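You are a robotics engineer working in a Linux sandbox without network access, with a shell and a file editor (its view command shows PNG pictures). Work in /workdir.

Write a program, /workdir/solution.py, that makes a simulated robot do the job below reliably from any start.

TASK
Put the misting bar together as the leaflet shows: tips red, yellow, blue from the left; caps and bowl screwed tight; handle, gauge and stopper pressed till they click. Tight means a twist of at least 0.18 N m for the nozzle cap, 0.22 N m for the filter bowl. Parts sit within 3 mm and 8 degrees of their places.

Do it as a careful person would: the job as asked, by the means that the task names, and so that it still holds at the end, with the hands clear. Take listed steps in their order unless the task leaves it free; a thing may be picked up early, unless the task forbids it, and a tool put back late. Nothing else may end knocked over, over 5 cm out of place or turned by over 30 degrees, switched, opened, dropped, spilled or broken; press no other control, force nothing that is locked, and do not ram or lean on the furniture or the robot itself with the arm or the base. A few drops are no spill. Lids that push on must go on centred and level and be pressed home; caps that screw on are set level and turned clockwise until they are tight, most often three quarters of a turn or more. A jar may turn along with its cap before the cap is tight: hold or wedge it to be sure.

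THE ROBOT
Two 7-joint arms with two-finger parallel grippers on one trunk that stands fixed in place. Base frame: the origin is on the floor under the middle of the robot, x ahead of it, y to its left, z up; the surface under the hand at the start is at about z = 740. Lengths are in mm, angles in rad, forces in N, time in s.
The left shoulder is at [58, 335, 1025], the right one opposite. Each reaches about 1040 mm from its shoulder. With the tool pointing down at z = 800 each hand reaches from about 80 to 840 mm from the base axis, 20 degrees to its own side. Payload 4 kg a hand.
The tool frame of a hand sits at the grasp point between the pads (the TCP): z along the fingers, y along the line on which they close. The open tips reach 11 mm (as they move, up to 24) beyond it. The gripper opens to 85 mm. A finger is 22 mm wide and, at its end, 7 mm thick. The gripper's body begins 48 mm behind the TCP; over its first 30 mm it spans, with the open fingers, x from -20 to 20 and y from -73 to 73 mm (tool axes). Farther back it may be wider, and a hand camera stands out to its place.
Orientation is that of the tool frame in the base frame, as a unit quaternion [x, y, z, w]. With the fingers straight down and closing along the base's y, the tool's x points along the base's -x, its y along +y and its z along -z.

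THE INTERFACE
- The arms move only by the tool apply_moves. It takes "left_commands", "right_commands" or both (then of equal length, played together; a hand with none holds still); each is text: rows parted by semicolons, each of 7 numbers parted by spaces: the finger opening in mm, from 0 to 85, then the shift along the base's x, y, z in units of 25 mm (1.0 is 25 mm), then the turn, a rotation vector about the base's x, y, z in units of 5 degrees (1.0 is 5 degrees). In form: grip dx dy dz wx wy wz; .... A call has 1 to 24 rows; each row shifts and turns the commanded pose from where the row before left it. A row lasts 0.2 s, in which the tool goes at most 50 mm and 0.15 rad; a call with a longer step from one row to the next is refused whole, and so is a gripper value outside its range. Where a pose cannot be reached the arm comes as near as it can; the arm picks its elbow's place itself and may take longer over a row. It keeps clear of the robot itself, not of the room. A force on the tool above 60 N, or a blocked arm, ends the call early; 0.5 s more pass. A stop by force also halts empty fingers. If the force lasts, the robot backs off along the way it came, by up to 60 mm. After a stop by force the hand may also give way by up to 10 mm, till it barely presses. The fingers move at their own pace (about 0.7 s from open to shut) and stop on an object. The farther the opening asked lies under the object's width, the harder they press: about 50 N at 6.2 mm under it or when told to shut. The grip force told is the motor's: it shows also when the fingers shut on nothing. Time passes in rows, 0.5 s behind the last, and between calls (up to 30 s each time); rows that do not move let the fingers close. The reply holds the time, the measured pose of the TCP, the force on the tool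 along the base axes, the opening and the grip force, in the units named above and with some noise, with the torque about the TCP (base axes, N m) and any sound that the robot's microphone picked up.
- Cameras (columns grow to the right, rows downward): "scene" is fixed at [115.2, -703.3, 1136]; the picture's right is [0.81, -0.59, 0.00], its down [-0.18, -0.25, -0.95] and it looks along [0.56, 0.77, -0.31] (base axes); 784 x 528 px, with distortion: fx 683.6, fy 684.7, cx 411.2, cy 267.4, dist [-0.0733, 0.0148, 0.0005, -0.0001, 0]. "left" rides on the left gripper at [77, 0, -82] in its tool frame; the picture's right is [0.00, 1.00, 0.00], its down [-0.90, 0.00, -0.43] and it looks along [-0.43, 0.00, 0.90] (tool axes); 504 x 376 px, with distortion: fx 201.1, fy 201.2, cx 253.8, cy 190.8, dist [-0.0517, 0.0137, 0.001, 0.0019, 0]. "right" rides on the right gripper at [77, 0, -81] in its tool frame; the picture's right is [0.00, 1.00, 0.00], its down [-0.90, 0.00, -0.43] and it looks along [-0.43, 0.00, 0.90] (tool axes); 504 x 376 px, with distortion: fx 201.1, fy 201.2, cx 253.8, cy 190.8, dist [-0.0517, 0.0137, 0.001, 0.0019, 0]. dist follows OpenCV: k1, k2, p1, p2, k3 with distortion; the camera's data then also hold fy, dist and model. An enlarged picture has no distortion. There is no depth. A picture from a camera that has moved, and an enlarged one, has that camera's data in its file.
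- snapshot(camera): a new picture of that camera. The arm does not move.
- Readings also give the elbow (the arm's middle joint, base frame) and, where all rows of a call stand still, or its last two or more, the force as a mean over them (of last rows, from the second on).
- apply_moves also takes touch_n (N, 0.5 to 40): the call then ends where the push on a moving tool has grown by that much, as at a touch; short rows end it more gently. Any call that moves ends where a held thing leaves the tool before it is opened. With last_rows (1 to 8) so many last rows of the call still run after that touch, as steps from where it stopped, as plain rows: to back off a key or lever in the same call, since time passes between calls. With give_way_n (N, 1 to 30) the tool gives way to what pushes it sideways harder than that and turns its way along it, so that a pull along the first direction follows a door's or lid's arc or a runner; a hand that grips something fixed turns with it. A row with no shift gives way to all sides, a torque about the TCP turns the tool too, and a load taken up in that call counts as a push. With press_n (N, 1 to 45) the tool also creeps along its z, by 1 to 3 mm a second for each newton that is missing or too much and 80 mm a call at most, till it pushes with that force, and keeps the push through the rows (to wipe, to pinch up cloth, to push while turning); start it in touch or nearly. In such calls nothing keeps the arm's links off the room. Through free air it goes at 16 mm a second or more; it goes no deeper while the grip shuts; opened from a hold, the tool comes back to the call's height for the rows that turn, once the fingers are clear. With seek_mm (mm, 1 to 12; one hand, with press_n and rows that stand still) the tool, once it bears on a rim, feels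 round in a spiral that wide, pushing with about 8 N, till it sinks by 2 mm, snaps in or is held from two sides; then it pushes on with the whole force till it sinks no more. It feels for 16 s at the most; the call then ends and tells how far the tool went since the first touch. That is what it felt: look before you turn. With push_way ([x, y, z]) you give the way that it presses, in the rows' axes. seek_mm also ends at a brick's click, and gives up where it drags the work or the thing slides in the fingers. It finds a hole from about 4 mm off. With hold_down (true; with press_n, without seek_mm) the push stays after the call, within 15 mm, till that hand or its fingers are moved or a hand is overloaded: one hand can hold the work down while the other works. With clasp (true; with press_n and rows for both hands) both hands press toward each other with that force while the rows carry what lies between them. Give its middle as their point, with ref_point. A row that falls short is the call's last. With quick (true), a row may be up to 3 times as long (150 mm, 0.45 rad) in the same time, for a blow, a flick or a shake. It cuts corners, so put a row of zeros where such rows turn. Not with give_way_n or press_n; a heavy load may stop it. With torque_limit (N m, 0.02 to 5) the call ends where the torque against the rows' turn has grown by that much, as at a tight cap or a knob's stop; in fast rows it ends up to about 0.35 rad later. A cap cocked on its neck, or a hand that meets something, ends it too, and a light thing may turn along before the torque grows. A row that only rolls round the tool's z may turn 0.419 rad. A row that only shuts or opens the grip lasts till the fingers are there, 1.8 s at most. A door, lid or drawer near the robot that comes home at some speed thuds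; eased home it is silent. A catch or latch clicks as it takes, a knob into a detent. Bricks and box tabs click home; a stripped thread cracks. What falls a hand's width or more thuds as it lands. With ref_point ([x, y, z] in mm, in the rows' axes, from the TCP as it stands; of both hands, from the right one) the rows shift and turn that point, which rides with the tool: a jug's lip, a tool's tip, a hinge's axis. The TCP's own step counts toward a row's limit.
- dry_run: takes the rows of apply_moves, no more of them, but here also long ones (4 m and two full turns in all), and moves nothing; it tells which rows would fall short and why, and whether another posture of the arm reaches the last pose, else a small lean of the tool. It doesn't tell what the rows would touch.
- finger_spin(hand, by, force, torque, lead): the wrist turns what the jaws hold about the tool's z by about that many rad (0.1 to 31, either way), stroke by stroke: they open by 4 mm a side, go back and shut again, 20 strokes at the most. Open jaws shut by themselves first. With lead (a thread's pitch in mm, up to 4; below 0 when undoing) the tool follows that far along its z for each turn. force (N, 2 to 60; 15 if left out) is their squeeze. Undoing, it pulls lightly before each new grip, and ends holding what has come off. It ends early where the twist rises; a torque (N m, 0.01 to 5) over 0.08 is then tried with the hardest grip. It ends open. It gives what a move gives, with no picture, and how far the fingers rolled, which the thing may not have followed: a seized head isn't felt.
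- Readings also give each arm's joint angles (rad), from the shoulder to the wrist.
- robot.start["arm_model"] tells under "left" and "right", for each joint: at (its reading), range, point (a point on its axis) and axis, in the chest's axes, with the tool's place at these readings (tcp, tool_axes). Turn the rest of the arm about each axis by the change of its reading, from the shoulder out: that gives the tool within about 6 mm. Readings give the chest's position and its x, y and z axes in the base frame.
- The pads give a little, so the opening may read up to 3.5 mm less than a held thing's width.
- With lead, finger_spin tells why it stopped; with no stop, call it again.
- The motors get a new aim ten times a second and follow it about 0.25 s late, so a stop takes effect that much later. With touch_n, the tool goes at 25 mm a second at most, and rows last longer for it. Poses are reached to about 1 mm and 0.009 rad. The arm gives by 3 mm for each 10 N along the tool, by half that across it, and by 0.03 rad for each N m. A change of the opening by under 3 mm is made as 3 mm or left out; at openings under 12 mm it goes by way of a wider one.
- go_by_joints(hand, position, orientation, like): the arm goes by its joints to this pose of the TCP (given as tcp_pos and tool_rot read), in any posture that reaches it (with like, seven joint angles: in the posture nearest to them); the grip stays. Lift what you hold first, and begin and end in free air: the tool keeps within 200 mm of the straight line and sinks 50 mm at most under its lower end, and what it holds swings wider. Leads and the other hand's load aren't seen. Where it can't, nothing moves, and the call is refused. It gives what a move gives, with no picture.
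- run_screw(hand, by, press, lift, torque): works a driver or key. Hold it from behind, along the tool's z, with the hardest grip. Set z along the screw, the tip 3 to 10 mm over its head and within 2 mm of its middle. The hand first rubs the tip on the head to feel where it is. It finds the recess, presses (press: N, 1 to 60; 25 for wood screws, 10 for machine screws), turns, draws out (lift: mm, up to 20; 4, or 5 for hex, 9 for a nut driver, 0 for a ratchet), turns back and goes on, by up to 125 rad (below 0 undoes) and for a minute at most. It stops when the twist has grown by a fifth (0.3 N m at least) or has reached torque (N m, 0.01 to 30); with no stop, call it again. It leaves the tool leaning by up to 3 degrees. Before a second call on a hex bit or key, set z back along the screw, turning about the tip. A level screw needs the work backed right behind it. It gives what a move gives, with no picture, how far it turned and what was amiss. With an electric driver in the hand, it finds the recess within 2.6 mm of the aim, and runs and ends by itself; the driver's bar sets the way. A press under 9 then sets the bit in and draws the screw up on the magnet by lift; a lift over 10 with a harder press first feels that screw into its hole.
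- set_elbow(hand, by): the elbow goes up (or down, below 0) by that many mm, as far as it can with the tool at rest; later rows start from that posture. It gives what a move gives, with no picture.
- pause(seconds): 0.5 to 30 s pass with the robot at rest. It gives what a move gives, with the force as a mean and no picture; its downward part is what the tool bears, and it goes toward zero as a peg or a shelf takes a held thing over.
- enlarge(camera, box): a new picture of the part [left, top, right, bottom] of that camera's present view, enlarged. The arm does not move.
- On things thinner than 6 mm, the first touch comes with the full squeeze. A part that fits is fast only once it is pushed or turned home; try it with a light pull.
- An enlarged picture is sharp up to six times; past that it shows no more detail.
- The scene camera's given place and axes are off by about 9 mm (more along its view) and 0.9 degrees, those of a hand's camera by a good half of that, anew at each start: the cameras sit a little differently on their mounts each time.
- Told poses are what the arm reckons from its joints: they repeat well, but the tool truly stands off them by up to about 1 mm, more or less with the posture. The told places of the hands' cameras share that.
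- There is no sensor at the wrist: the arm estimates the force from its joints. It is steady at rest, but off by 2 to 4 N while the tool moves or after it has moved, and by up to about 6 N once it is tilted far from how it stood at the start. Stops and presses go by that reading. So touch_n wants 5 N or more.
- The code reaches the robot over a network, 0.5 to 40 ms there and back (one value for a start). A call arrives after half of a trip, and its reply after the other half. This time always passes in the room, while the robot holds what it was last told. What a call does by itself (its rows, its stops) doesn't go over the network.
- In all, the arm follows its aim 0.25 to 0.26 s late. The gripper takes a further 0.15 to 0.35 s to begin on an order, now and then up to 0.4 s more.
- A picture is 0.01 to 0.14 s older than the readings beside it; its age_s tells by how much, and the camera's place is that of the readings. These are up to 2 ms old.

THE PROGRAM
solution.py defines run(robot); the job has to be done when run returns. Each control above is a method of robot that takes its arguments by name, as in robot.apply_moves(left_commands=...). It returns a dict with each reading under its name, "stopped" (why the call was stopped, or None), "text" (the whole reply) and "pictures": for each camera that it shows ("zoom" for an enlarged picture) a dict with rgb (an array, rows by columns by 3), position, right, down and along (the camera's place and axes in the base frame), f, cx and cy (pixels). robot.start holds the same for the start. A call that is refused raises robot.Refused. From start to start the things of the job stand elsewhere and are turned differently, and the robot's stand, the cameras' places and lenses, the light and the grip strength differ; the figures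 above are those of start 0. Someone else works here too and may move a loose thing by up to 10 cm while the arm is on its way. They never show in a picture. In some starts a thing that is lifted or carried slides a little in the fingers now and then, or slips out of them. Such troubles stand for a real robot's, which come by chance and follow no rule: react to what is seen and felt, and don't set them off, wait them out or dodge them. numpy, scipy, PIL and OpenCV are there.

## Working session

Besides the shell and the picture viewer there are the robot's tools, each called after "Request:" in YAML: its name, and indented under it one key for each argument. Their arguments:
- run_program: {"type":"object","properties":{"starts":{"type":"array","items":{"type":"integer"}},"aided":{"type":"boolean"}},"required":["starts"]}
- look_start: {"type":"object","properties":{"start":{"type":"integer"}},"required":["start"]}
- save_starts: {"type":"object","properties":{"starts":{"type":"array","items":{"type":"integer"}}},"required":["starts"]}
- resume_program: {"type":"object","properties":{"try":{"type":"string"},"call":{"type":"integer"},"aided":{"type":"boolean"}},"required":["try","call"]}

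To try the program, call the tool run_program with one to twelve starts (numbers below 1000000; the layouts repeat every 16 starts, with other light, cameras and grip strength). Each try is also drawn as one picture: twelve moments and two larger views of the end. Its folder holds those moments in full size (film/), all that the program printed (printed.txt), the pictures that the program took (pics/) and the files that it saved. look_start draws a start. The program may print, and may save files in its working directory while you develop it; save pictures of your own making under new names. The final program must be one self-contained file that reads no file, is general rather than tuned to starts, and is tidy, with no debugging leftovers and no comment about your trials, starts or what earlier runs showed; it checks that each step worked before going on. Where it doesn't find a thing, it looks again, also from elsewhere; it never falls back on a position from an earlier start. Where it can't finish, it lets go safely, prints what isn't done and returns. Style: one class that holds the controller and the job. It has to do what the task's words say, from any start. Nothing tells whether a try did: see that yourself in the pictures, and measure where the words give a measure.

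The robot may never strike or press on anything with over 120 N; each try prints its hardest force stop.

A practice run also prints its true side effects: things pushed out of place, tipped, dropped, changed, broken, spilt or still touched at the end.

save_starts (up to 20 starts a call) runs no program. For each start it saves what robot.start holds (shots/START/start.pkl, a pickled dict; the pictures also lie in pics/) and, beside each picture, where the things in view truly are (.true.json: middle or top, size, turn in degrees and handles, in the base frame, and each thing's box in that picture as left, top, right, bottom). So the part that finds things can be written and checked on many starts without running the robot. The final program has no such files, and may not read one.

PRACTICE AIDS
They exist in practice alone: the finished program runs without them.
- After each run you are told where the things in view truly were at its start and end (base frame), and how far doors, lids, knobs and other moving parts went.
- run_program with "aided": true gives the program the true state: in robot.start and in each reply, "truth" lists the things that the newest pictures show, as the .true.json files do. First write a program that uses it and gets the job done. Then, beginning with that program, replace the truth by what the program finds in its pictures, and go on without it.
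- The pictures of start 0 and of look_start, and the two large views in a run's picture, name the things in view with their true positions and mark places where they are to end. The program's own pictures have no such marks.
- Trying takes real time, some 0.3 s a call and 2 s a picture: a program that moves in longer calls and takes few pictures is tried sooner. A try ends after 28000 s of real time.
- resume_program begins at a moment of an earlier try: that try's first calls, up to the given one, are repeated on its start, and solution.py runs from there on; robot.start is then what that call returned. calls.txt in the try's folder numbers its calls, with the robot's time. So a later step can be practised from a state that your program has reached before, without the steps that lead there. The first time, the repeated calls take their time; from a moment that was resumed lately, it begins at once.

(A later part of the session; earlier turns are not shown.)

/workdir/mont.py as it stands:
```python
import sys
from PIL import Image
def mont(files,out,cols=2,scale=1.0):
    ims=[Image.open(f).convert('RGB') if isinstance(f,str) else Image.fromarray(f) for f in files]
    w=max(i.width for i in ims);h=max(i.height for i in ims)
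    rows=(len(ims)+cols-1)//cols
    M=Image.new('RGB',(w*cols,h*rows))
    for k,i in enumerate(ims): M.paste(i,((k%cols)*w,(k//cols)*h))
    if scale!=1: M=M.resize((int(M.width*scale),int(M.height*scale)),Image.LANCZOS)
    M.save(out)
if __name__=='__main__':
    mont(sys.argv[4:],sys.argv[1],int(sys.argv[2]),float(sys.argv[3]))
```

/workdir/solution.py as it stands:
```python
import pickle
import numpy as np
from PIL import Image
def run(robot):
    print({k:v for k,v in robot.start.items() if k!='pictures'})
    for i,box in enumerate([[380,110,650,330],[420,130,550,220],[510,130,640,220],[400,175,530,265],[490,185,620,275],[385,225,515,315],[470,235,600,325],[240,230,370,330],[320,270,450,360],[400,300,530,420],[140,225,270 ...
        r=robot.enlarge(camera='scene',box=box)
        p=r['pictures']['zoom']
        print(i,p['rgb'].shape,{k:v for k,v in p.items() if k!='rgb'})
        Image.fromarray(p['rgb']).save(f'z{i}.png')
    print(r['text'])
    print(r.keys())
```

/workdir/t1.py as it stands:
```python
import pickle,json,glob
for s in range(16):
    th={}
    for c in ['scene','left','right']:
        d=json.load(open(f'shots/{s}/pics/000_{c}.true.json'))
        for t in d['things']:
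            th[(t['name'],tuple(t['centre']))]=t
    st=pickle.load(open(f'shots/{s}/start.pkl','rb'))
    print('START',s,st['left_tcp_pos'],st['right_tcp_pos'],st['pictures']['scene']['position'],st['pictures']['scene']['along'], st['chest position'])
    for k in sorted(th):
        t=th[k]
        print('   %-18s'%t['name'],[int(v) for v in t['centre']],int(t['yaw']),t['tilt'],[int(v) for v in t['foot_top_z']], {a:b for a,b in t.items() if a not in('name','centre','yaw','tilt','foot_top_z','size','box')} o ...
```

View /workdir/v/a.png

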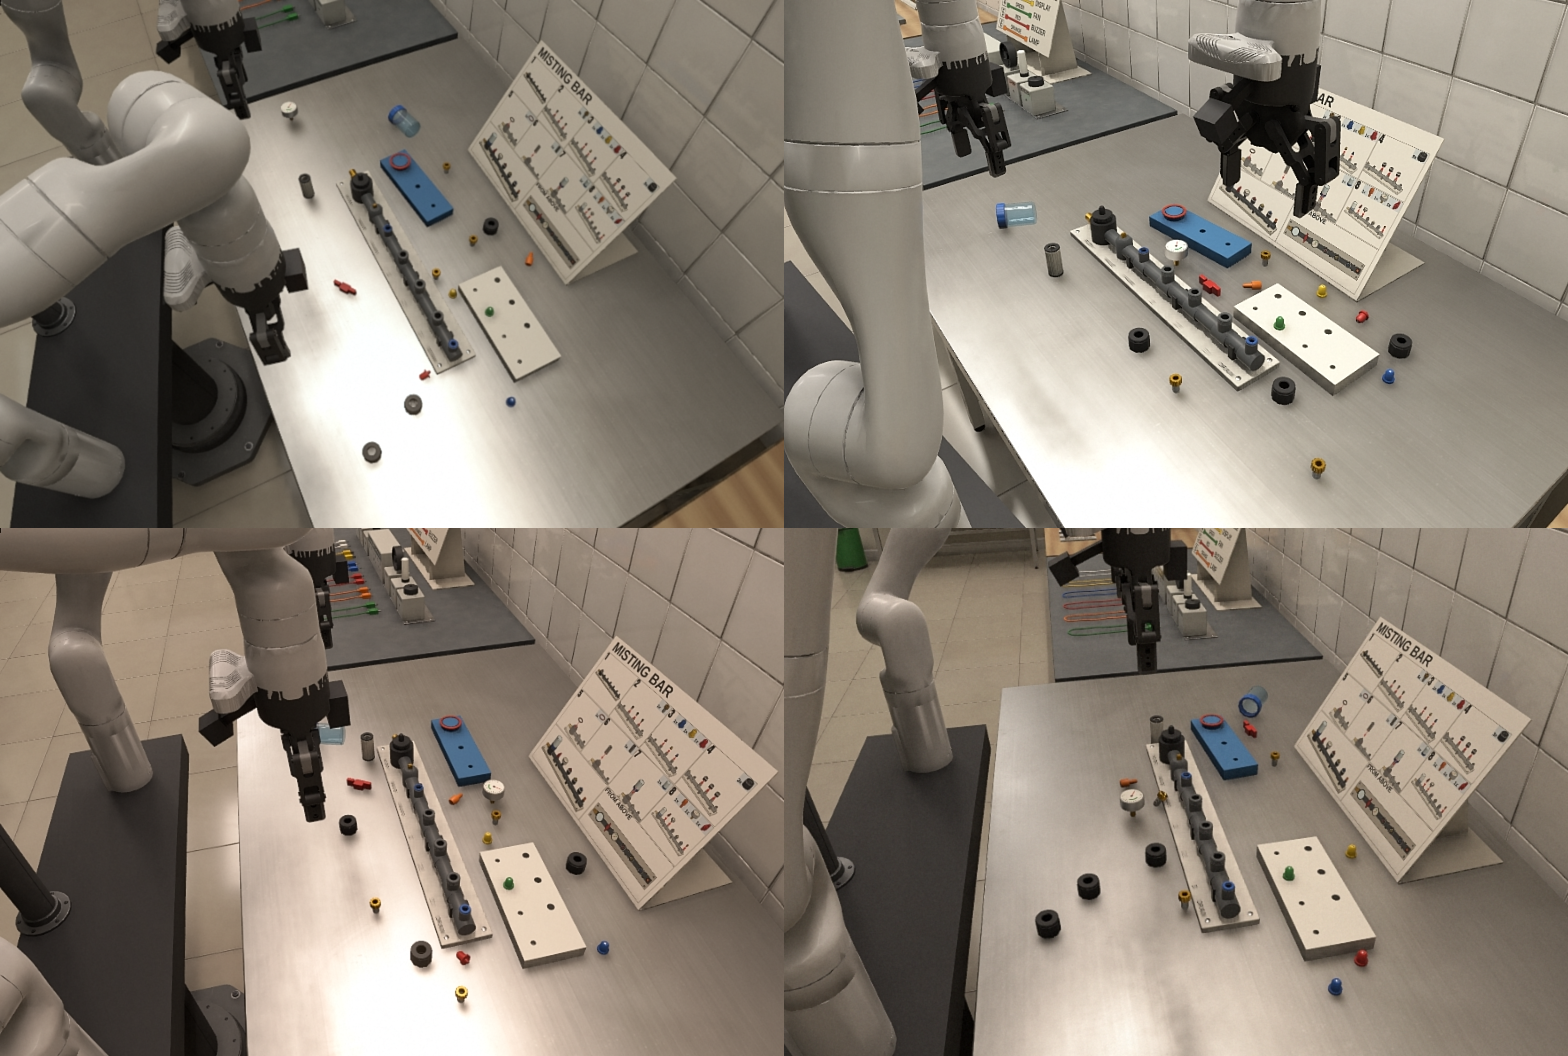

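View /workdir/v/b.png

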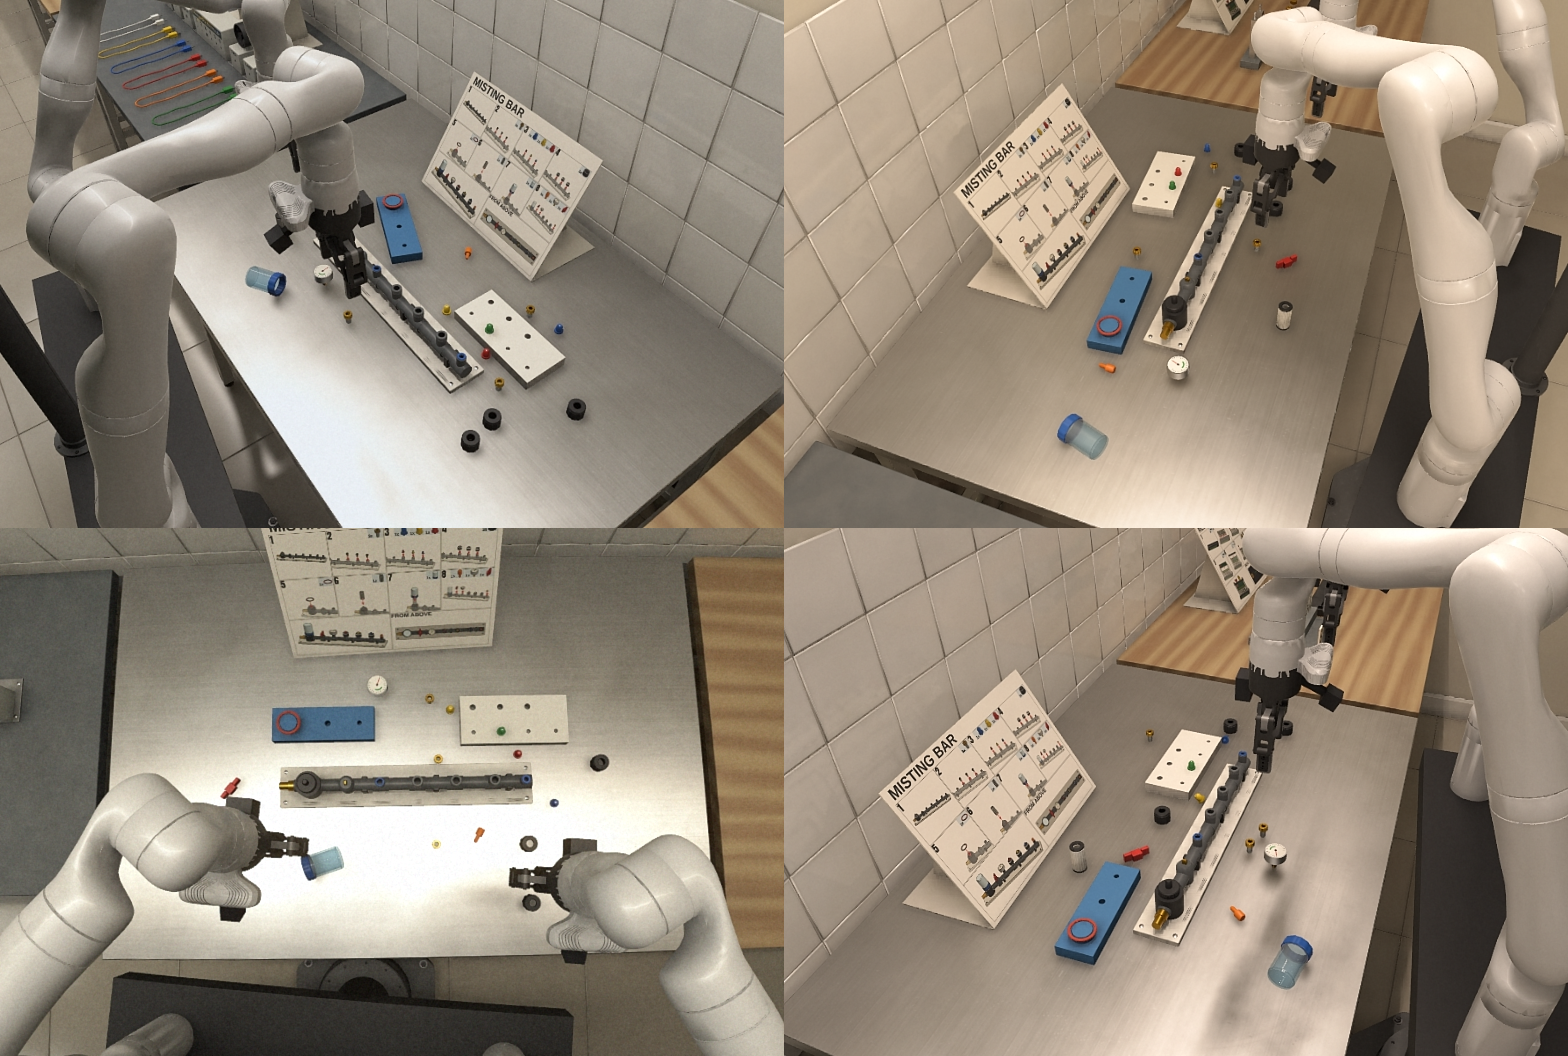

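View /workdir/v/c.png

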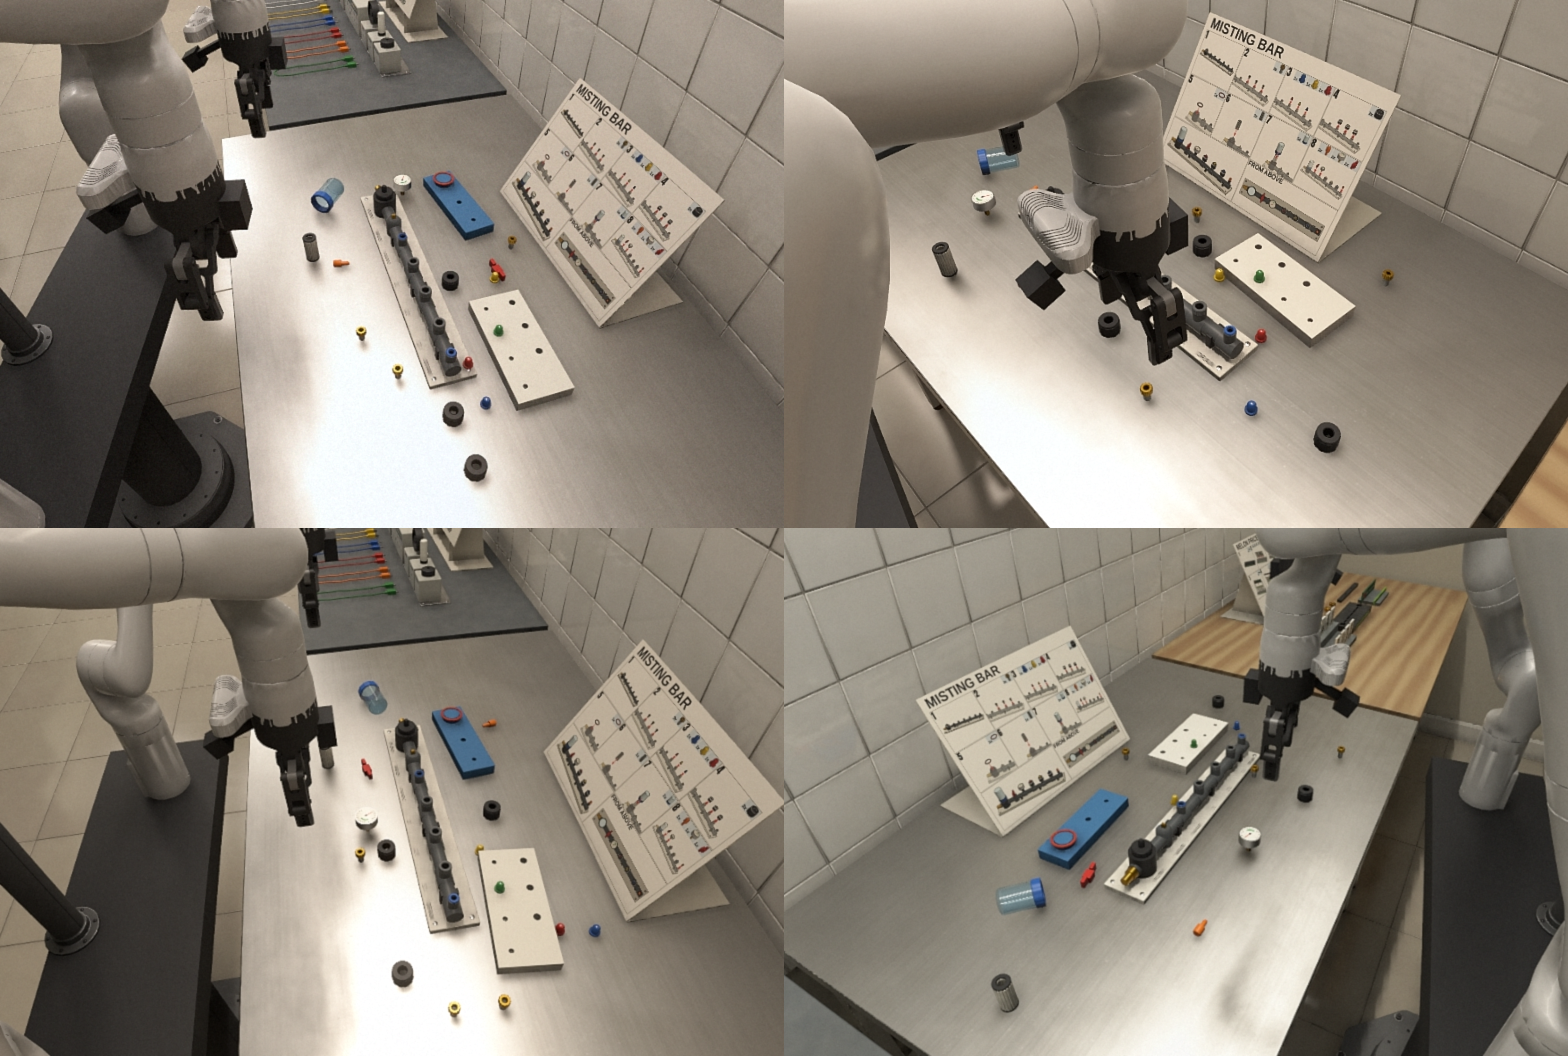

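View /workdir/v/d.png

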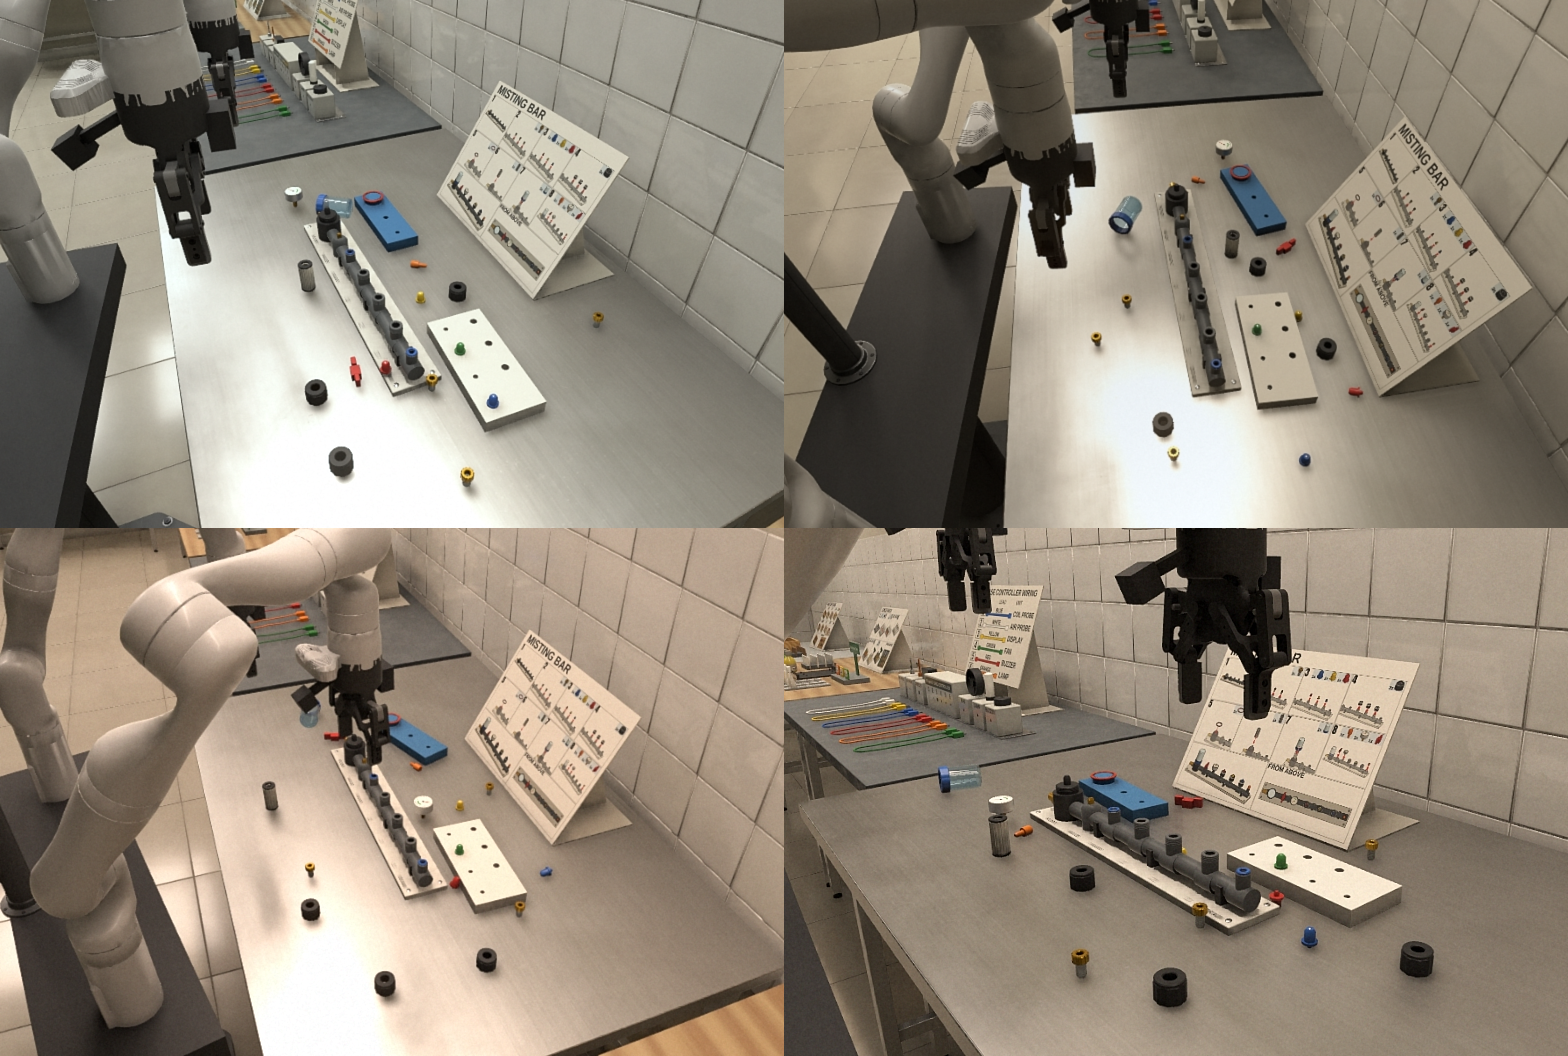

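View /workdir/runs/002_start0/film.png

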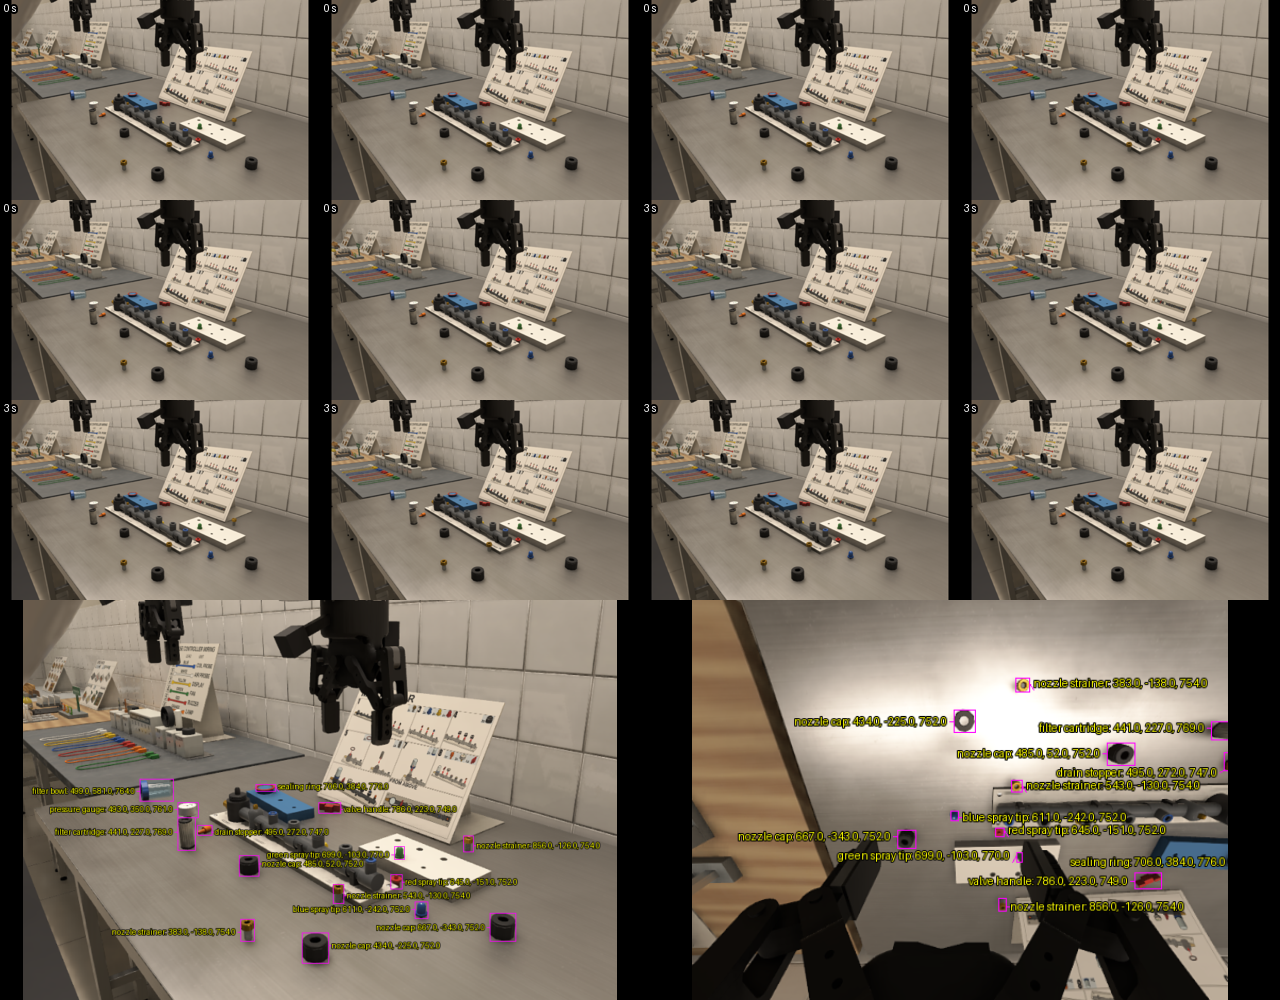

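```bash
mkdir -p /workdir/dev; cd /workdir; cat > dev/lib0.py <<'EOF'
import time, pickle, os, sys
import numpy as np
import cv2
from PIL import Image
from scipy.spatial.transform import Rotation as Rot
DOWN=np.diag([-1.,1.,-1.])
def rz(d): return Rot.from_euler('z',d,degrees=True).as_matrix()
def ry(d): return Rot.from_euler('y',d,degrees=True).as_matrix()
def rx(d): return Rot.from_euler('x',d,degrees=True).as_matrix()
class Dev:
    def __init__(s,robot):
        s.r=robot; s.st=dict(robot.start); s.grip={'left':s.st.get('left_opening',85),'right':s.st.get('right_opening',85)}; s.n=0; s.log=[]
        s.grip={k:min(85,v) for k,v in s.grip.items()}
    def call(s,name,**kw):
        t=time.time()
        r=getattr(s.r,name)(**kw)
        s.st.update({k:v for k,v in r.items() if k not in('pictures',)})
        s.last=r
        s.dt=time.time()-t
        return r
    def pos(s,h): return np.array(s.st[h+'_tcp_pos'])
    def rot(s,h): return Rot.from_quat(s.st[h+'_tool_rot']).as_matrix()
    def rows(s,h,p,R,g,step=45,ang=0.14):
        d=np.array(p,float)-s.pos(h); w=Rot.from_matrix(R@s.rot(h).T).as_rotvec()
        n=int(max(1,np.ceil(np.linalg.norm(d)/step),np.ceil(np.linalg.norm(w)/ang)))
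        row='%.2f %.4f %.4f %.4f %.4f %.4f %.4f'%(g,*(d/n/25),*(np.degrees(w)/n/5))
        return [row]*n
    def move(s,h,p,R=None,g=None,step=45,ang=.14,**kw):
        if R is None: R=s.rot(h)
        if g is not None: s.grip[h]=g
        rows=s.rows(h,p,R,s.grip[h],step,ang)
        while rows:
            r=s.call('apply_moves',**{h+'_commands':';'.join(rows[:24])},**kw); rows=rows[24:]
            if r['stopped']: break
        e=s.pos(h)-p; ew=np.degrees(Rot.from_matrix(s.rot(h)@R.T).as_rotvec())
        print('move',h,np.round(p,1),'err',np.round(e,1),np.round(ew,2),'F',s.st[h+'_contact_force'],'stopped',r['stopped'],'t',s.st['time'],'real %.1f'%s.dt,list(r['pictures']))
        return r
    def zoom(s,cam,box,tag=''):
        r=s.call('enlarge',camera=cam,box=[int(b) for b in box]); p=r['pictures']['zoom']; s.keep(p,cam,tag); return p
    def snap(s,cam,tag=''):
        r=s.call('snapshot',camera=cam); p=r['pictures'][cam]; s.keep(p,cam,tag); return p
    def keep(s,p,cam,tag):
        q=dict(p); q['cam']=cam; q['tag']=tag; q['truth']=s.last.get('truth')
        if cam!='scene': q['tcp']=s.pos(cam); q['R']=s.rot(cam); q['joints']=s.st[cam+'_joint angles']
        pickle.dump(q,open('p%03d.pkl'%s.n,'wb')); Image.fromarray(p['rgb']).save('p%03d.png'%s.n); print('pic',s.n,cam,tag,p['rgb'].shape,'f',p['f'],'real %.1f'%s.dt); s.n+=1
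def project(p,X):
    d=np.atleast_2d(X)-p['position']
    x=d@p['right'];y=d@p['down'];z=d@p['along']
    u=x/z;v=y/z
    if 'dist' in p:
        k1,k2,p1,p2,k3=p['dist'];r2=u*u+v*v;k=1+k1*r2+k2*r2*r2+k3*r2**3
        u,v=u*k+2*p1*u*v+p2*(r2+2*u*u),v*k+p1*(r2+2*v*v)+2*p2*u*v
    return np.stack([p['cx']+p['f']*u,p['cy']+p.get('fy',p['f'])*v],-1)
EOF
cat > dev/e1.py <<'EOF'
def run(robot):
    print(os.getcwd(), os.path.exists('/workdir/dev/lib0.py'), os.cpu_count())
    d=Dev(robot)
    r=d.move('left',[620,100,1000],ry(-45)@DOWN)
    print(r['text']); print({k:(v if k!='rgb' else v.shape) for k,v in r['pictures'].get('left',{}).items()})
    r=d.move('left',[760,100,980],ry(-45)@DOWN)
    d.snap('left')
    for box in ([130,30,380,220],[130,100,255,194],[250,100,375,194],[130,160,255,254],[250,160,375,254],[130,30,255,124],[250,30,375,124]):
        d.zoom('left',box)
    print(d.last['text'])
    d.move('left',[600,250,950],DOWN)
    d.snap('left')
    d.zoom('left',[0,0,504,376])
    d.move('right',[600,-50,950],DOWN)
    d.snap('right')
    d.zoom('right',[0,0,504,376])
    print(robot.dry_run(right_commands='85 16 0 -8 0 0 0')['text'])
EOF
cat dev/lib0.py dev/e1.py > solution.py
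```

```text
(no output)
```

Request:
run_program:
  starts: [0]
  aided: true

```text
start 0: the program ran to its end; ended at 10 s after 17 calls; force stops 0; side effects: none; picture: runs/003_start0/film.png
truly, at the start (base frame, mm): nozzle strainer middle [543.0, -130.0, 754.0], turned -3.0 degrees; nozzle strainer middle [856.0, -126.0, 754.0], turned 141.0 degrees; nozzle strainer middle [383.0, -138.0, 754.0], turned -40.0 degrees; red spray tip middle [645.0, -151.0, 752.0], turned -160.0 degrees; yellow spray tip middle [615.0, 6.0, 764.0], turned -42.0 degrees; blue spray tip middle [611.0, -242.0, 752.0], turned -110.0 degrees; sealing ring middle [706.0, 384.0, 776.0], turned -93.0 degrees; filter cartridge middle [441.0, 227.0, 769.0], turned 106.0 degrees; nozzle cap middle [434.0, -225.0, 752.0], turned 179.0 degrees; nozzle cap middle [667.0, -343.0, 752.0], turned -79.0 degrees; nozzle cap middle [485.0, 52.0, 752.0], turned -56.0 degrees; filter bowl middle [499.0, 581.0, 764.0], turned 80.0 degrees; valve handle middle [786.0, 223.0, 749.0], turned -148.0 degrees; pressure gauge middle [493.0, 350.0, 761.0], turned -75.0 degrees; drain stopper middle [495.0, 272.0, 747.0], turned -161.0 degrees; green spray tip middle [699.0, -103.0, 770.0], turned -88.0 degrees
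truly, at the end (base frame, mm): nozzle strainer middle [543.0, -130.0, 754.0], turned -3.0 degrees; nozzle strainer middle [856.0, -126.0, 754.0], turned 141.0 degrees; nozzle strainer middle [383.0, -138.0, 754.0], turned -40.0 degrees; red spray tip middle [645.0, -151.0, 752.0], turned -160.0 degrees; yellow spray tip middle [615.0, 6.0, 764.0], turned -42.0 degrees; blue spray tip middle [611.0, -242.0, 752.0], turned -110.0 degrees; sealing ring middle [706.0, 384.0, 776.0], turned -93.0 degrees; filter cartridge middle [441.0, 227.0, 769.0], turned 106.0 degrees; nozzle cap middle [434.0, -225.0, 752.0], turned 179.0 degrees; nozzle cap middle [667.0, -343.0, 752.0], turned -79.0 degrees; nozzle cap middle [485.0, 52.0, 752.0], turned -56.0 degrees; filter bowl middle [499.0, 581.0, 764.0], turned 80.0 degrees; valve handle middle [786.0, 223.0, 749.0], turned -148.0 degrees; pressure gauge middle [493.0, 350.0, 761.0], turned -75.0 degrees; drain stopper middle [495.0, 272.0, 747.0], turned -161.0 degrees; green spray tip middle [699.0, -103.0, 770.0], turned -88.0 degrees
/workdir/runs/003_start0 True 2
move left [ 620  100 1000] err [0.1 0.3 0. ] [-0.04  0.33  0.11] F [-0.8, -0.3, -0.3] stopped None t 1.9 real 3.1 []
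time: 1.9
left_tcp_pos: [620.1, 100.3, 1000.0]
left_tool_rot: [-0.001, 0.925, 0.0, 0.38]
left_contact_force: [-0.8, -0.3, -0.3]
left_ft_torque: [-0.03, -0.1, 0.02]
left_opening: 85.1
left_grip_force: 0.0
left_joint angles: [0.237, 0.452, -0.49, 1.815, 1.316, 0.646, 1.511]
left_elbow: [237.0, 293.9, 1405.1]
right_tcp_pos: [489.5, -234.7, 1031.7]
right_tool_rot: [0.001, 1.0, 0.0, 0.0]
right_contact_force: [-0.2, 0.1, -0.1]
right_ft_torque: [-0.06, -0.02, -0.05]
right_opening: 85.1
right_grip_force: 0.1
right_joint angles: [-0.456, 0.552, -1.112, 1.478, 0.494, 1.417, 2.47]
right_elbow: [248.9, -433.1, 1386.0]
left joints allow a turn about the tool's z of: [1.571, -6.283]
chest position: [-0.1, 0.2, 1024.8]
chest axes: [[1.0, 0.0, 0.0], [0.0, 1.0, 0.0], [0.0, 0.0, 1.0]]
{}
move left [760 100 980] err [0.4 0.5 0. ] [ 0.11 -0.28  0.04] F [0.6, -0.7, -1.2] stopped None t 3.3 real 2.2 []
pic 0 left  (376, 504, 3) f 201.1 real 0.6
pic 1 left  (376, 504, 3) f 381.9 real 0.7
pic 2 left  (376, 504, 3) f 781.3 real 0.7
pic 3 left  (376, 504, 3) f 785.5 real 0.6
pic 4 left  (376, 504, 3) f 786.1 real 0.7
pic 5 left  (376, 504, 3) f 791.8 real 0.6
pic 6 left  (376, 504, 3) f 747.6 real 0.5
pic 7 left  (376, 504, 3) f 754.6 real 0.6
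3.75 times; it has an f, cx and cy of its own
move left [600 250 950] err [-0.6 -0.8  0.9] [-0.34 -0.23 -0.11] F [0.7, 0.2, -0.8] stopped None t 6.4 real 3.1 []
pic 8 left  (376, 504, 3) f 201.1 real 0.9
pic 9 left  (376, 504, 3) f 191.2 real 0.6
move right [600 -50 950] err [-0.2 -0.3  0.9] [ 0.11  0.   -0.11] F [-0.5, 0.3, -0.4] stopped None t 9.2 real 4.3 []
pic 10 right  (376, 504, 3) f 201.1 real 0.6
pic 11 right  (376, 504, 3) f 191.2 real 0.7
right hand would fall short: row 1 (row 1: joint 4 at its end (1 is at the shoulder); short by 312.0 mm and 0.0 rad; no clear posture reaches the last pose from here)
```

```bash
cd /workdir; R=runs/003_start0; python3 mont.py v/a.png 3 1 $R/p00{0,1,2,3,4,5,6,7,8}.png
```

```text
(no output)
```

View /workdir/v/a.png

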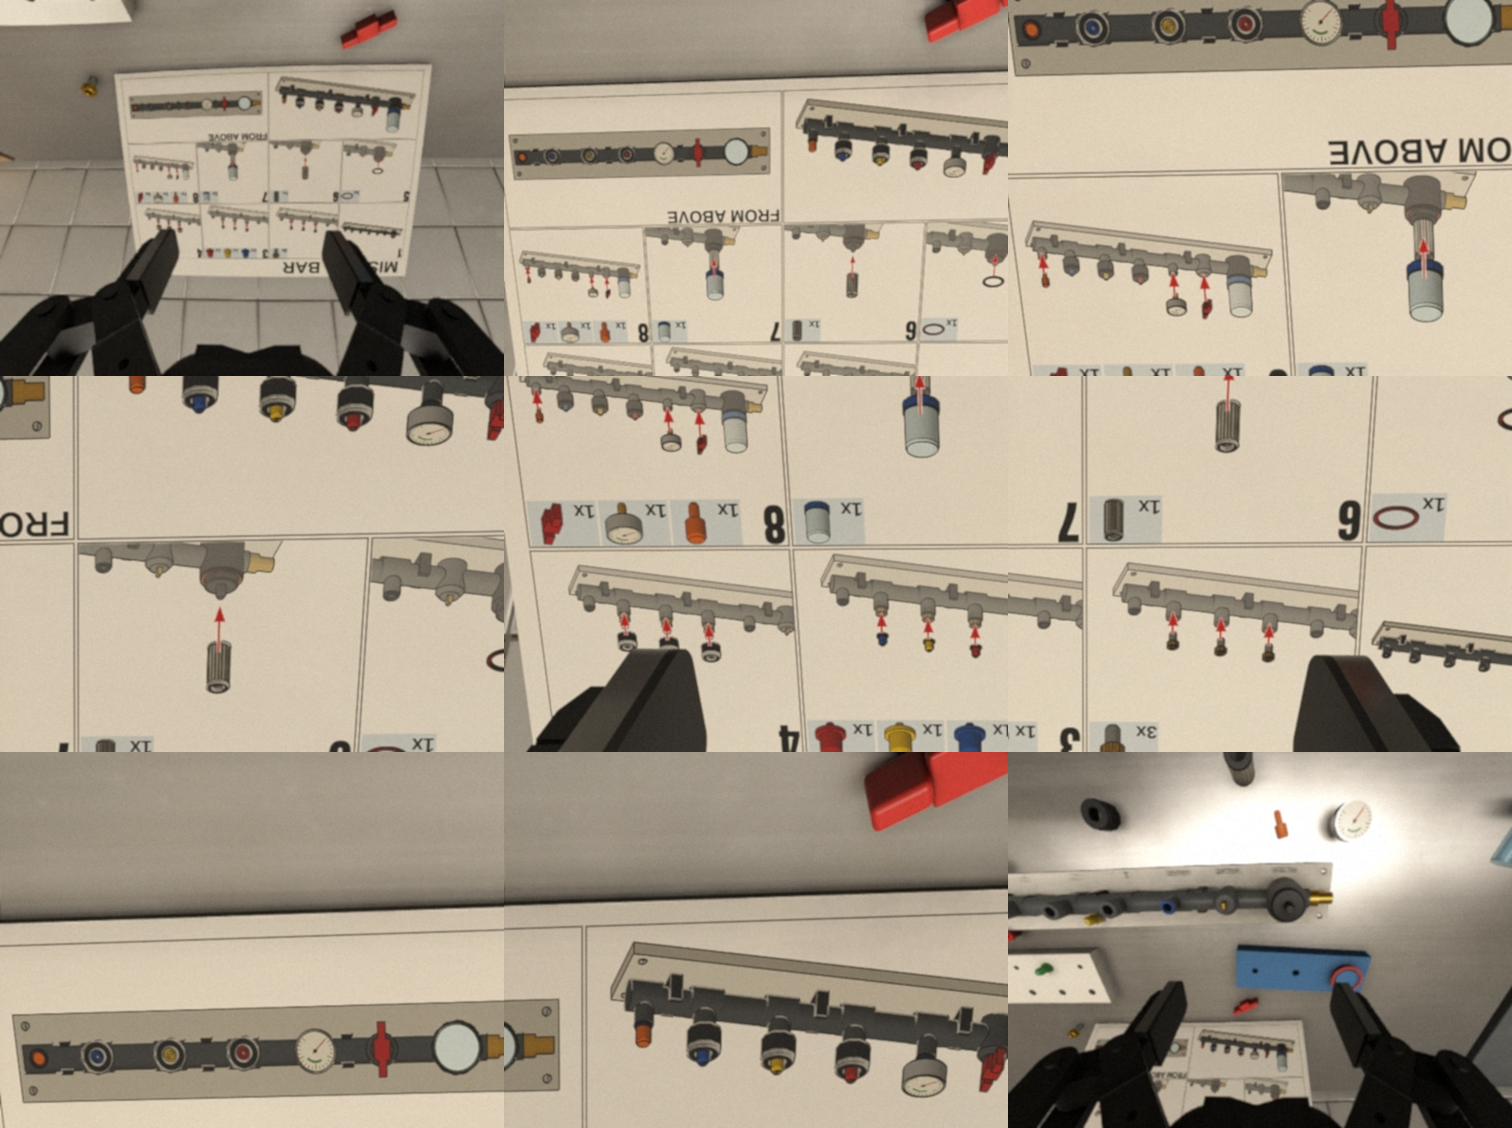

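```bash
cd /workdir; cat > t2.py <<'EOF'
import pickle,numpy as np,cv2,sys
sys.path.insert(0,'dev')
from lib0 import *
def ray(p,uv):
    K=np.array([[p['f'],0,p['cx']],[0,p.get('fy',p['f']),p['cy']],[0,0,1]])
    n=cv2.undistortPoints(np.array([[uv]],float),K,np.array(p.get('dist',[0]*5),float))[0,0]
    return n[0]*p['right']+n[1]*p['down']+p['along']
for f in ['p008','p010']:
    p=pickle.load(open(f'runs/003_start0/{f}.pkl','rb'))
    hsv=cv2.cvtColor(p['rgb'],cv2.COLOR_RGB2HSV)
    m=((abs(hsv[...,0].astype(int)-110)<12)&(hsv[...,1]>100)).astype(np.uint8)
    n,l,st,c=cv2.connectedComponentsWithStats(m)
    for i in range(1,n):
        if st[i,4]>20:
            d=ray(p,c[i]); print(f,st[i],[np.round(p['position']+d*(z-p['position'][2])/d[2]) for z in (790,810)])
    print(p['R'].T@(p['position']-p['tcp']), p['R'].T@p['right'],p['R'].T@p['down'],p['R'].T@p['along'])
EOF
python3 t2.py; pip list 2>/dev/null; which gcc g++ cc
```

```text
p008 [153 149  14  12 110] [array([587., 132., 790.]), array([581., 141., 810.])]
p008 [ 229  194  132   44 4185] [array([675., 291., 790.]), array([663., 288., 810.])]
p008 [329 220  20  13 185] [array([694., 374., 790.]), array([680., 363., 810.])]
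[ 77.77912909   0.36077335 -80.71584058] [ 5.21772695e-06  1.00000981e+00 -1.69603986e-03] [-9.02927366e-01 -6.86042595e-04 -4.29889987e-01] [-0.42989485  0.0015758   0.90293616]
p010 [392 152  14  13 121] [array([593., 135., 790.]), array([587., 120., 810.])]
p010 [167 157  12  13 118] [array([ 599., -153.,  790.]), array([ 593., -144.,  810.])]
p010 [118 158  13  10  89] [array([ 598., -216.,  790.]), array([ 592., -202.,  810.])]
p010 [ 392  195  112   42 3858] [array([680., 237., 790.]), array([667., 213., 810.])]
p010 [498 224   6  10  44] [array([705., 334., 790.]), array([690., 302., 810.])]
[ 77.4020108    1.01079598 -82.7979892 ] [3.000020e-04 1.000002e+00 7.000020e-04] [-9.02401533e-01  5.66803066e-04 -4.31001533e-01] [-4.31000143e-01 -5.42799714e-04  9.02399857e-01]which: no gcc in (/usr/local/sbin:/usr/local/bin:/usr/sbin:/usr/bin:/sbin:/bin)
which: no g++ in (/usr/local/sbin:/usr/local/bin:/usr/sbin:/usr/bin:/sbin:/bin)
which: no cc in (/usr/local/sbin:/usr/local/bin:/usr/sbin:/usr/bin:/sbin:/bin)
```

Request:
save_starts:
  starts: [16,17,29,45,1000,1001]

```text
shots/16: start.pkl, pics/000_scene.true.json, pics/000_right.true.json, pics/000_left.true.json
shots/17: start.pkl, pics/000_scene.true.json, pics/000_right.true.json, pics/000_left.true.json
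shots/29: start.pkl, pics/000_scene.true.json, pics/000_right.true.json, pics/000_left.true.json
shots/45: start.pkl, pics/000_scene.true.json, pics/000_right.true.json, pics/000_left.true.json
shots/1000: start.pkl, pics/000_scene.true.json, pics/000_right.true.json, pics/000_left.true.json
shots/1001: start.pkl, pics/000_scene.true.json, pics/000_right.true.json, pics/000_left.true.json
```

```bash
cd /workdir; sed -i 's/for s in range(16)/import sys\nfor s in map(int,sys.argv[1:])/' t1.py; python3 t1.py 16 29 45 1000 ; python3 -c "
import pickle
for s in (0,16,13,29,45,1000,1001):
    st=pickle.load(open(f'shots/{s}/start.pkl','rb'))
    for c in ('left','right'):
        p=st['pictures'][c]; print(s,c,p['f'],p['fy'],p['cx'],p['cy'],p['dist'],p['rgb'].shape,p['rgb'].mean((0,1)).round())
"; python3 -c "
import pkgutil; print([m.name for m in pkgutil.iter_modules() if 'site-packages' in str(m.module_finder) or 'dist-packages' in str(m.module_finder)])"
```

```text
START 16 [423.4, 179.1, 1109.0] [435.0, -149.1, 1087.6] [ 405.7 -690.1 1431. ] [ 0.1796  0.7528 -0.6333] [0.0, 0.1, 1024.8]
   blue spray tip     [611, -242, 752] -110 0 [740, 764] 
   drain stopper      [495, 272, 747] -161 90 [740, 755] 
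   filter bowl        [499, 581, 764] 80 91 [738, 790] 
   filter cartridge   [441, 227, 769] 106 0 [740, 798] 
   green spray tip    [699, -103, 770] -88 0 [758, 782] 
   nozzle cap         [434, -225, 752] 179 0 [740, 765] 
   nozzle cap         [485, 52, 752] -56 0 [740, 765] 
   nozzle cap         [667, -343, 752] -79 0 [740, 765] 
   nozzle strainer    [383, -138, 754] -40 0 [740, 768] 
   nozzle strainer    [543, -130, 754] -3 0 [740, 768] 
   nozzle strainer    [856, -126, 754] 141 0 [740, 768] 
   pressure gauge     [493, 350, 761] -75 0 [740, 782] 
   red spray tip      [645, -151, 752] -160 180 [740, 764] 
   sealing ring       [706, 384, 776] -93 0 [774, 778] 
   valve handle       [786, 223, 749] -148 0 [740, 759] 
   yellow spray tip   [615, 6, 764] -42 0 [752, 776] 
START 29 [461.6, 286.8, 1029.9] [445.1, -116.2, 1034.7] [ 527.  -527.1 1537.1] [ 0.2119  0.6247 -0.7516] [-0.1, -0.1, 1024.9]
   blue spray tip     [765, -194, 770] -86 0 [758, 782] 
   drain stopper      [770, 179, 747] -28 90 [740, 755] 
   filter bowl        [647, 423, 764] 62 91 [738, 790] 
   filter cartridge   [548, 183, 769] -151 0 [740, 798] 
   gauge holder       [745, 355, 758] -83 0 [740, 776] 
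   nozzle cap         [522, -86, 752] -118 0 [740, 765] 
   nozzle cap         [535, -214, 752] -37 0 [740, 765] 
   nozzle cap         [812, 72, 752] -18 0 [740, 765] 
   nozzle strainer    [688, -289, 754] 143 0 [740, 768] 
   nozzle strainer    [695, -123, 754] -125 0 [740, 768] 
   nozzle strainer    [1017, -78, 754] -43 0 [740, 768] 
   pressure gauge     [562, 495, 761] -95 0 [740, 782] 
   red spray tip      [634, -79, 764] -51 0 [752, 776] 
   sealing ring       [736, 423, 776] -83 0 [774, 778] 
   valve handle       [588, -61, 749] 177 0 [740, 759] 
   yellow spray tip   [741, 76, 752] 55 0 [740, 764] 
START 45 [455.4, 296.1, 1092.5] [511.1, -184.9, 1044.0] [ 295.1 1134.5 1536.7] [ 0.2914 -0.775  -0.5608] [-0.3, 0.1, 1024.7]
   blue spray tip     [765, -194, 770] -86 0 [758, 782] 
   drain stopper      [770, 178, 747] -28 90 [740, 755] 
   filter bowl        [647, 423, 764] 62 91 [738, 790] 
   filter cartridge   [548, 182, 769] -151 0 [740, 798] 
   green spray tip    [757, -82, 770] -86 0 [758, 782] 
   nozzle cap         [522, -86, 752] -118 0 [740, 765] 
   nozzle cap         [535, -214, 752] -37 0 [740, 765] 
   nozzle cap         [812, 72, 752] -18 0 [740, 765] 
   nozzle strainer    [688, -289, 754] 143 0 [740, 768] 
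   nozzle strainer    [695, -124, 754] -125 0 [740, 768] 
   nozzle strainer    [1017, -78, 754] -43 0 [740, 768] 
   pressure gauge     [562, 495, 761] -95 0 [740, 782] 
   red spray tip      [634, -79, 764] -51 0 [752, 776] 
   sealing ring       [737, 423, 776] -83 0 [774, 778] 
   valve handle       [588, -61, 749] 177 0 [740, 759] 
   yellow spray tip   [741, 76, 752] 55 0 [740, 764] 
START 1000 [447.8, 104.2, 1038.5] [478.2, -257.0, 1032.8] [   41.3 -1056.6  1545.5] [ 0.4077  0.7391 -0.5362] [-0.1, 0.0, 1024.6]
   blue spray tip     [621, -363, 748] 145 102 [735, 761] 
   drain stopper      [475, 158, 747] -38 90 [740, 755] 
   filter bowl        [367, 254, 764] 166 91 [738, 790] 
   filter cartridge   [787, 121, 769] -111 0 [740, 798] 
   green spray tip    [661, -210, 770] -95 0 [758, 782] 
   nozzle cap         [491, -442, 752] -3 0 [740, 765] 
   nozzle cap         [622, -416, 752] -7 0 [740, 765] 
   nozzle cap         [679, -54, 752] 165 0 [740, 765] 
   nozzle strainer    [471, -58, 754] 88 0 [740, 768] 
   nozzle strainer    [487, -7, 754] 158 0 [740, 768] 
   nozzle strainer    [795, -321, 754] -151 0 [740, 768] 
   pressure gauge     [434, 20, 761] -118 0 [740, 782] 
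   red spray tip      [564, -290, 752] 76 0 [740, 764] 
   sealing ring       [709, 287, 776] -92 0 [774, 778] 
   valve handle       [693, 66, 749] 135 0 [740, 759] 
   yellow spray tip   [620, -130, 750] 122 42 [734, 767] 
0 left 201.1 201.2 253.8 190.8 [-0.0517  0.0137  0.001   0.0019  0.    ] (376, 504, 3) [126. 119. 109.]
0 right 201.1 201.2 253.8 190.8 [-0.0517  0.0137  0.001   0.0019  0.    ] (376, 504, 3) [123. 115. 106.]
16 left 201.1 201.2 253.8 190.8 [-0.0517  0.0137  0.001   0.0019  0.    ] (376, 504, 3) [127. 122. 114.]
16 right 201.1 201.2 253.8 190.8 [-0.0517  0.0137  0.001   0.0019  0.    ] (376, 504, 3) [135. 130. 119.]
13 left 201.1 201.2 253.8 190.8 [-0.0517  0.0137  0.001   0.0019  0.    ] (376, 504, 3) [127. 118. 110.]
13 right 201.1 201.2 253.8 190.8 [-0.0517  0.0137  0.001   0.0019  0.    ] (376, 504, 3) [143. 133. 118.]
29 left 201.1 201.2 253.8 190.8 [-0.0517  0.0137  0.001   0.0019  0.    ] (376, 504, 3) [129. 123. 109.]
29 right 201.1 201.2 253.8 190.8 [-0.0517  0.0137  0.001   0.0019  0.    ] (376, 504, 3) [112. 102.  88.]
45 left 201.1 201.2 253.8 190.8 [-0.0517  0.0137  0.001   0.0019  0.    ] (376, 504, 3) [119. 115. 102.]
45 right 201.1 201.2 253.8 190.8 [-0.0517  0.0137  0.001   0.0019  0.    ] (376, 504, 3) [134. 124. 110.]
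1000 left 201.1 201.2 253.8 190.8 [-0.0517  0.0137  0.001   0.0019  0.    ] (376, 504, 3) [131. 126. 116.]
1000 right 201.1 201.2 253.8 190.8 [-0.0517  0.0137  0.001   0.0019  0.    ] (376, 504, 3) [154. 140. 121.]
1001 left 201.1 201.2 253.8 190.8 [-0.0517  0.0137  0.001   0.0019  0.    ] (376, 504, 3) [111. 105.  95.]
1001 right 201.1 201.2 253.8 190.8 [-0.0517  0.0137  0.001   0.0019  0.    ] (376, 504, 3) [123. 120. 109.]
['OpenGL', 'PIL', 'absl', 'etils', 'fsspec', 'glfw', 'importlib_resources', 'mujoco', 'numpy', 'scipy', 'typing_extensions', 'zipp']
```

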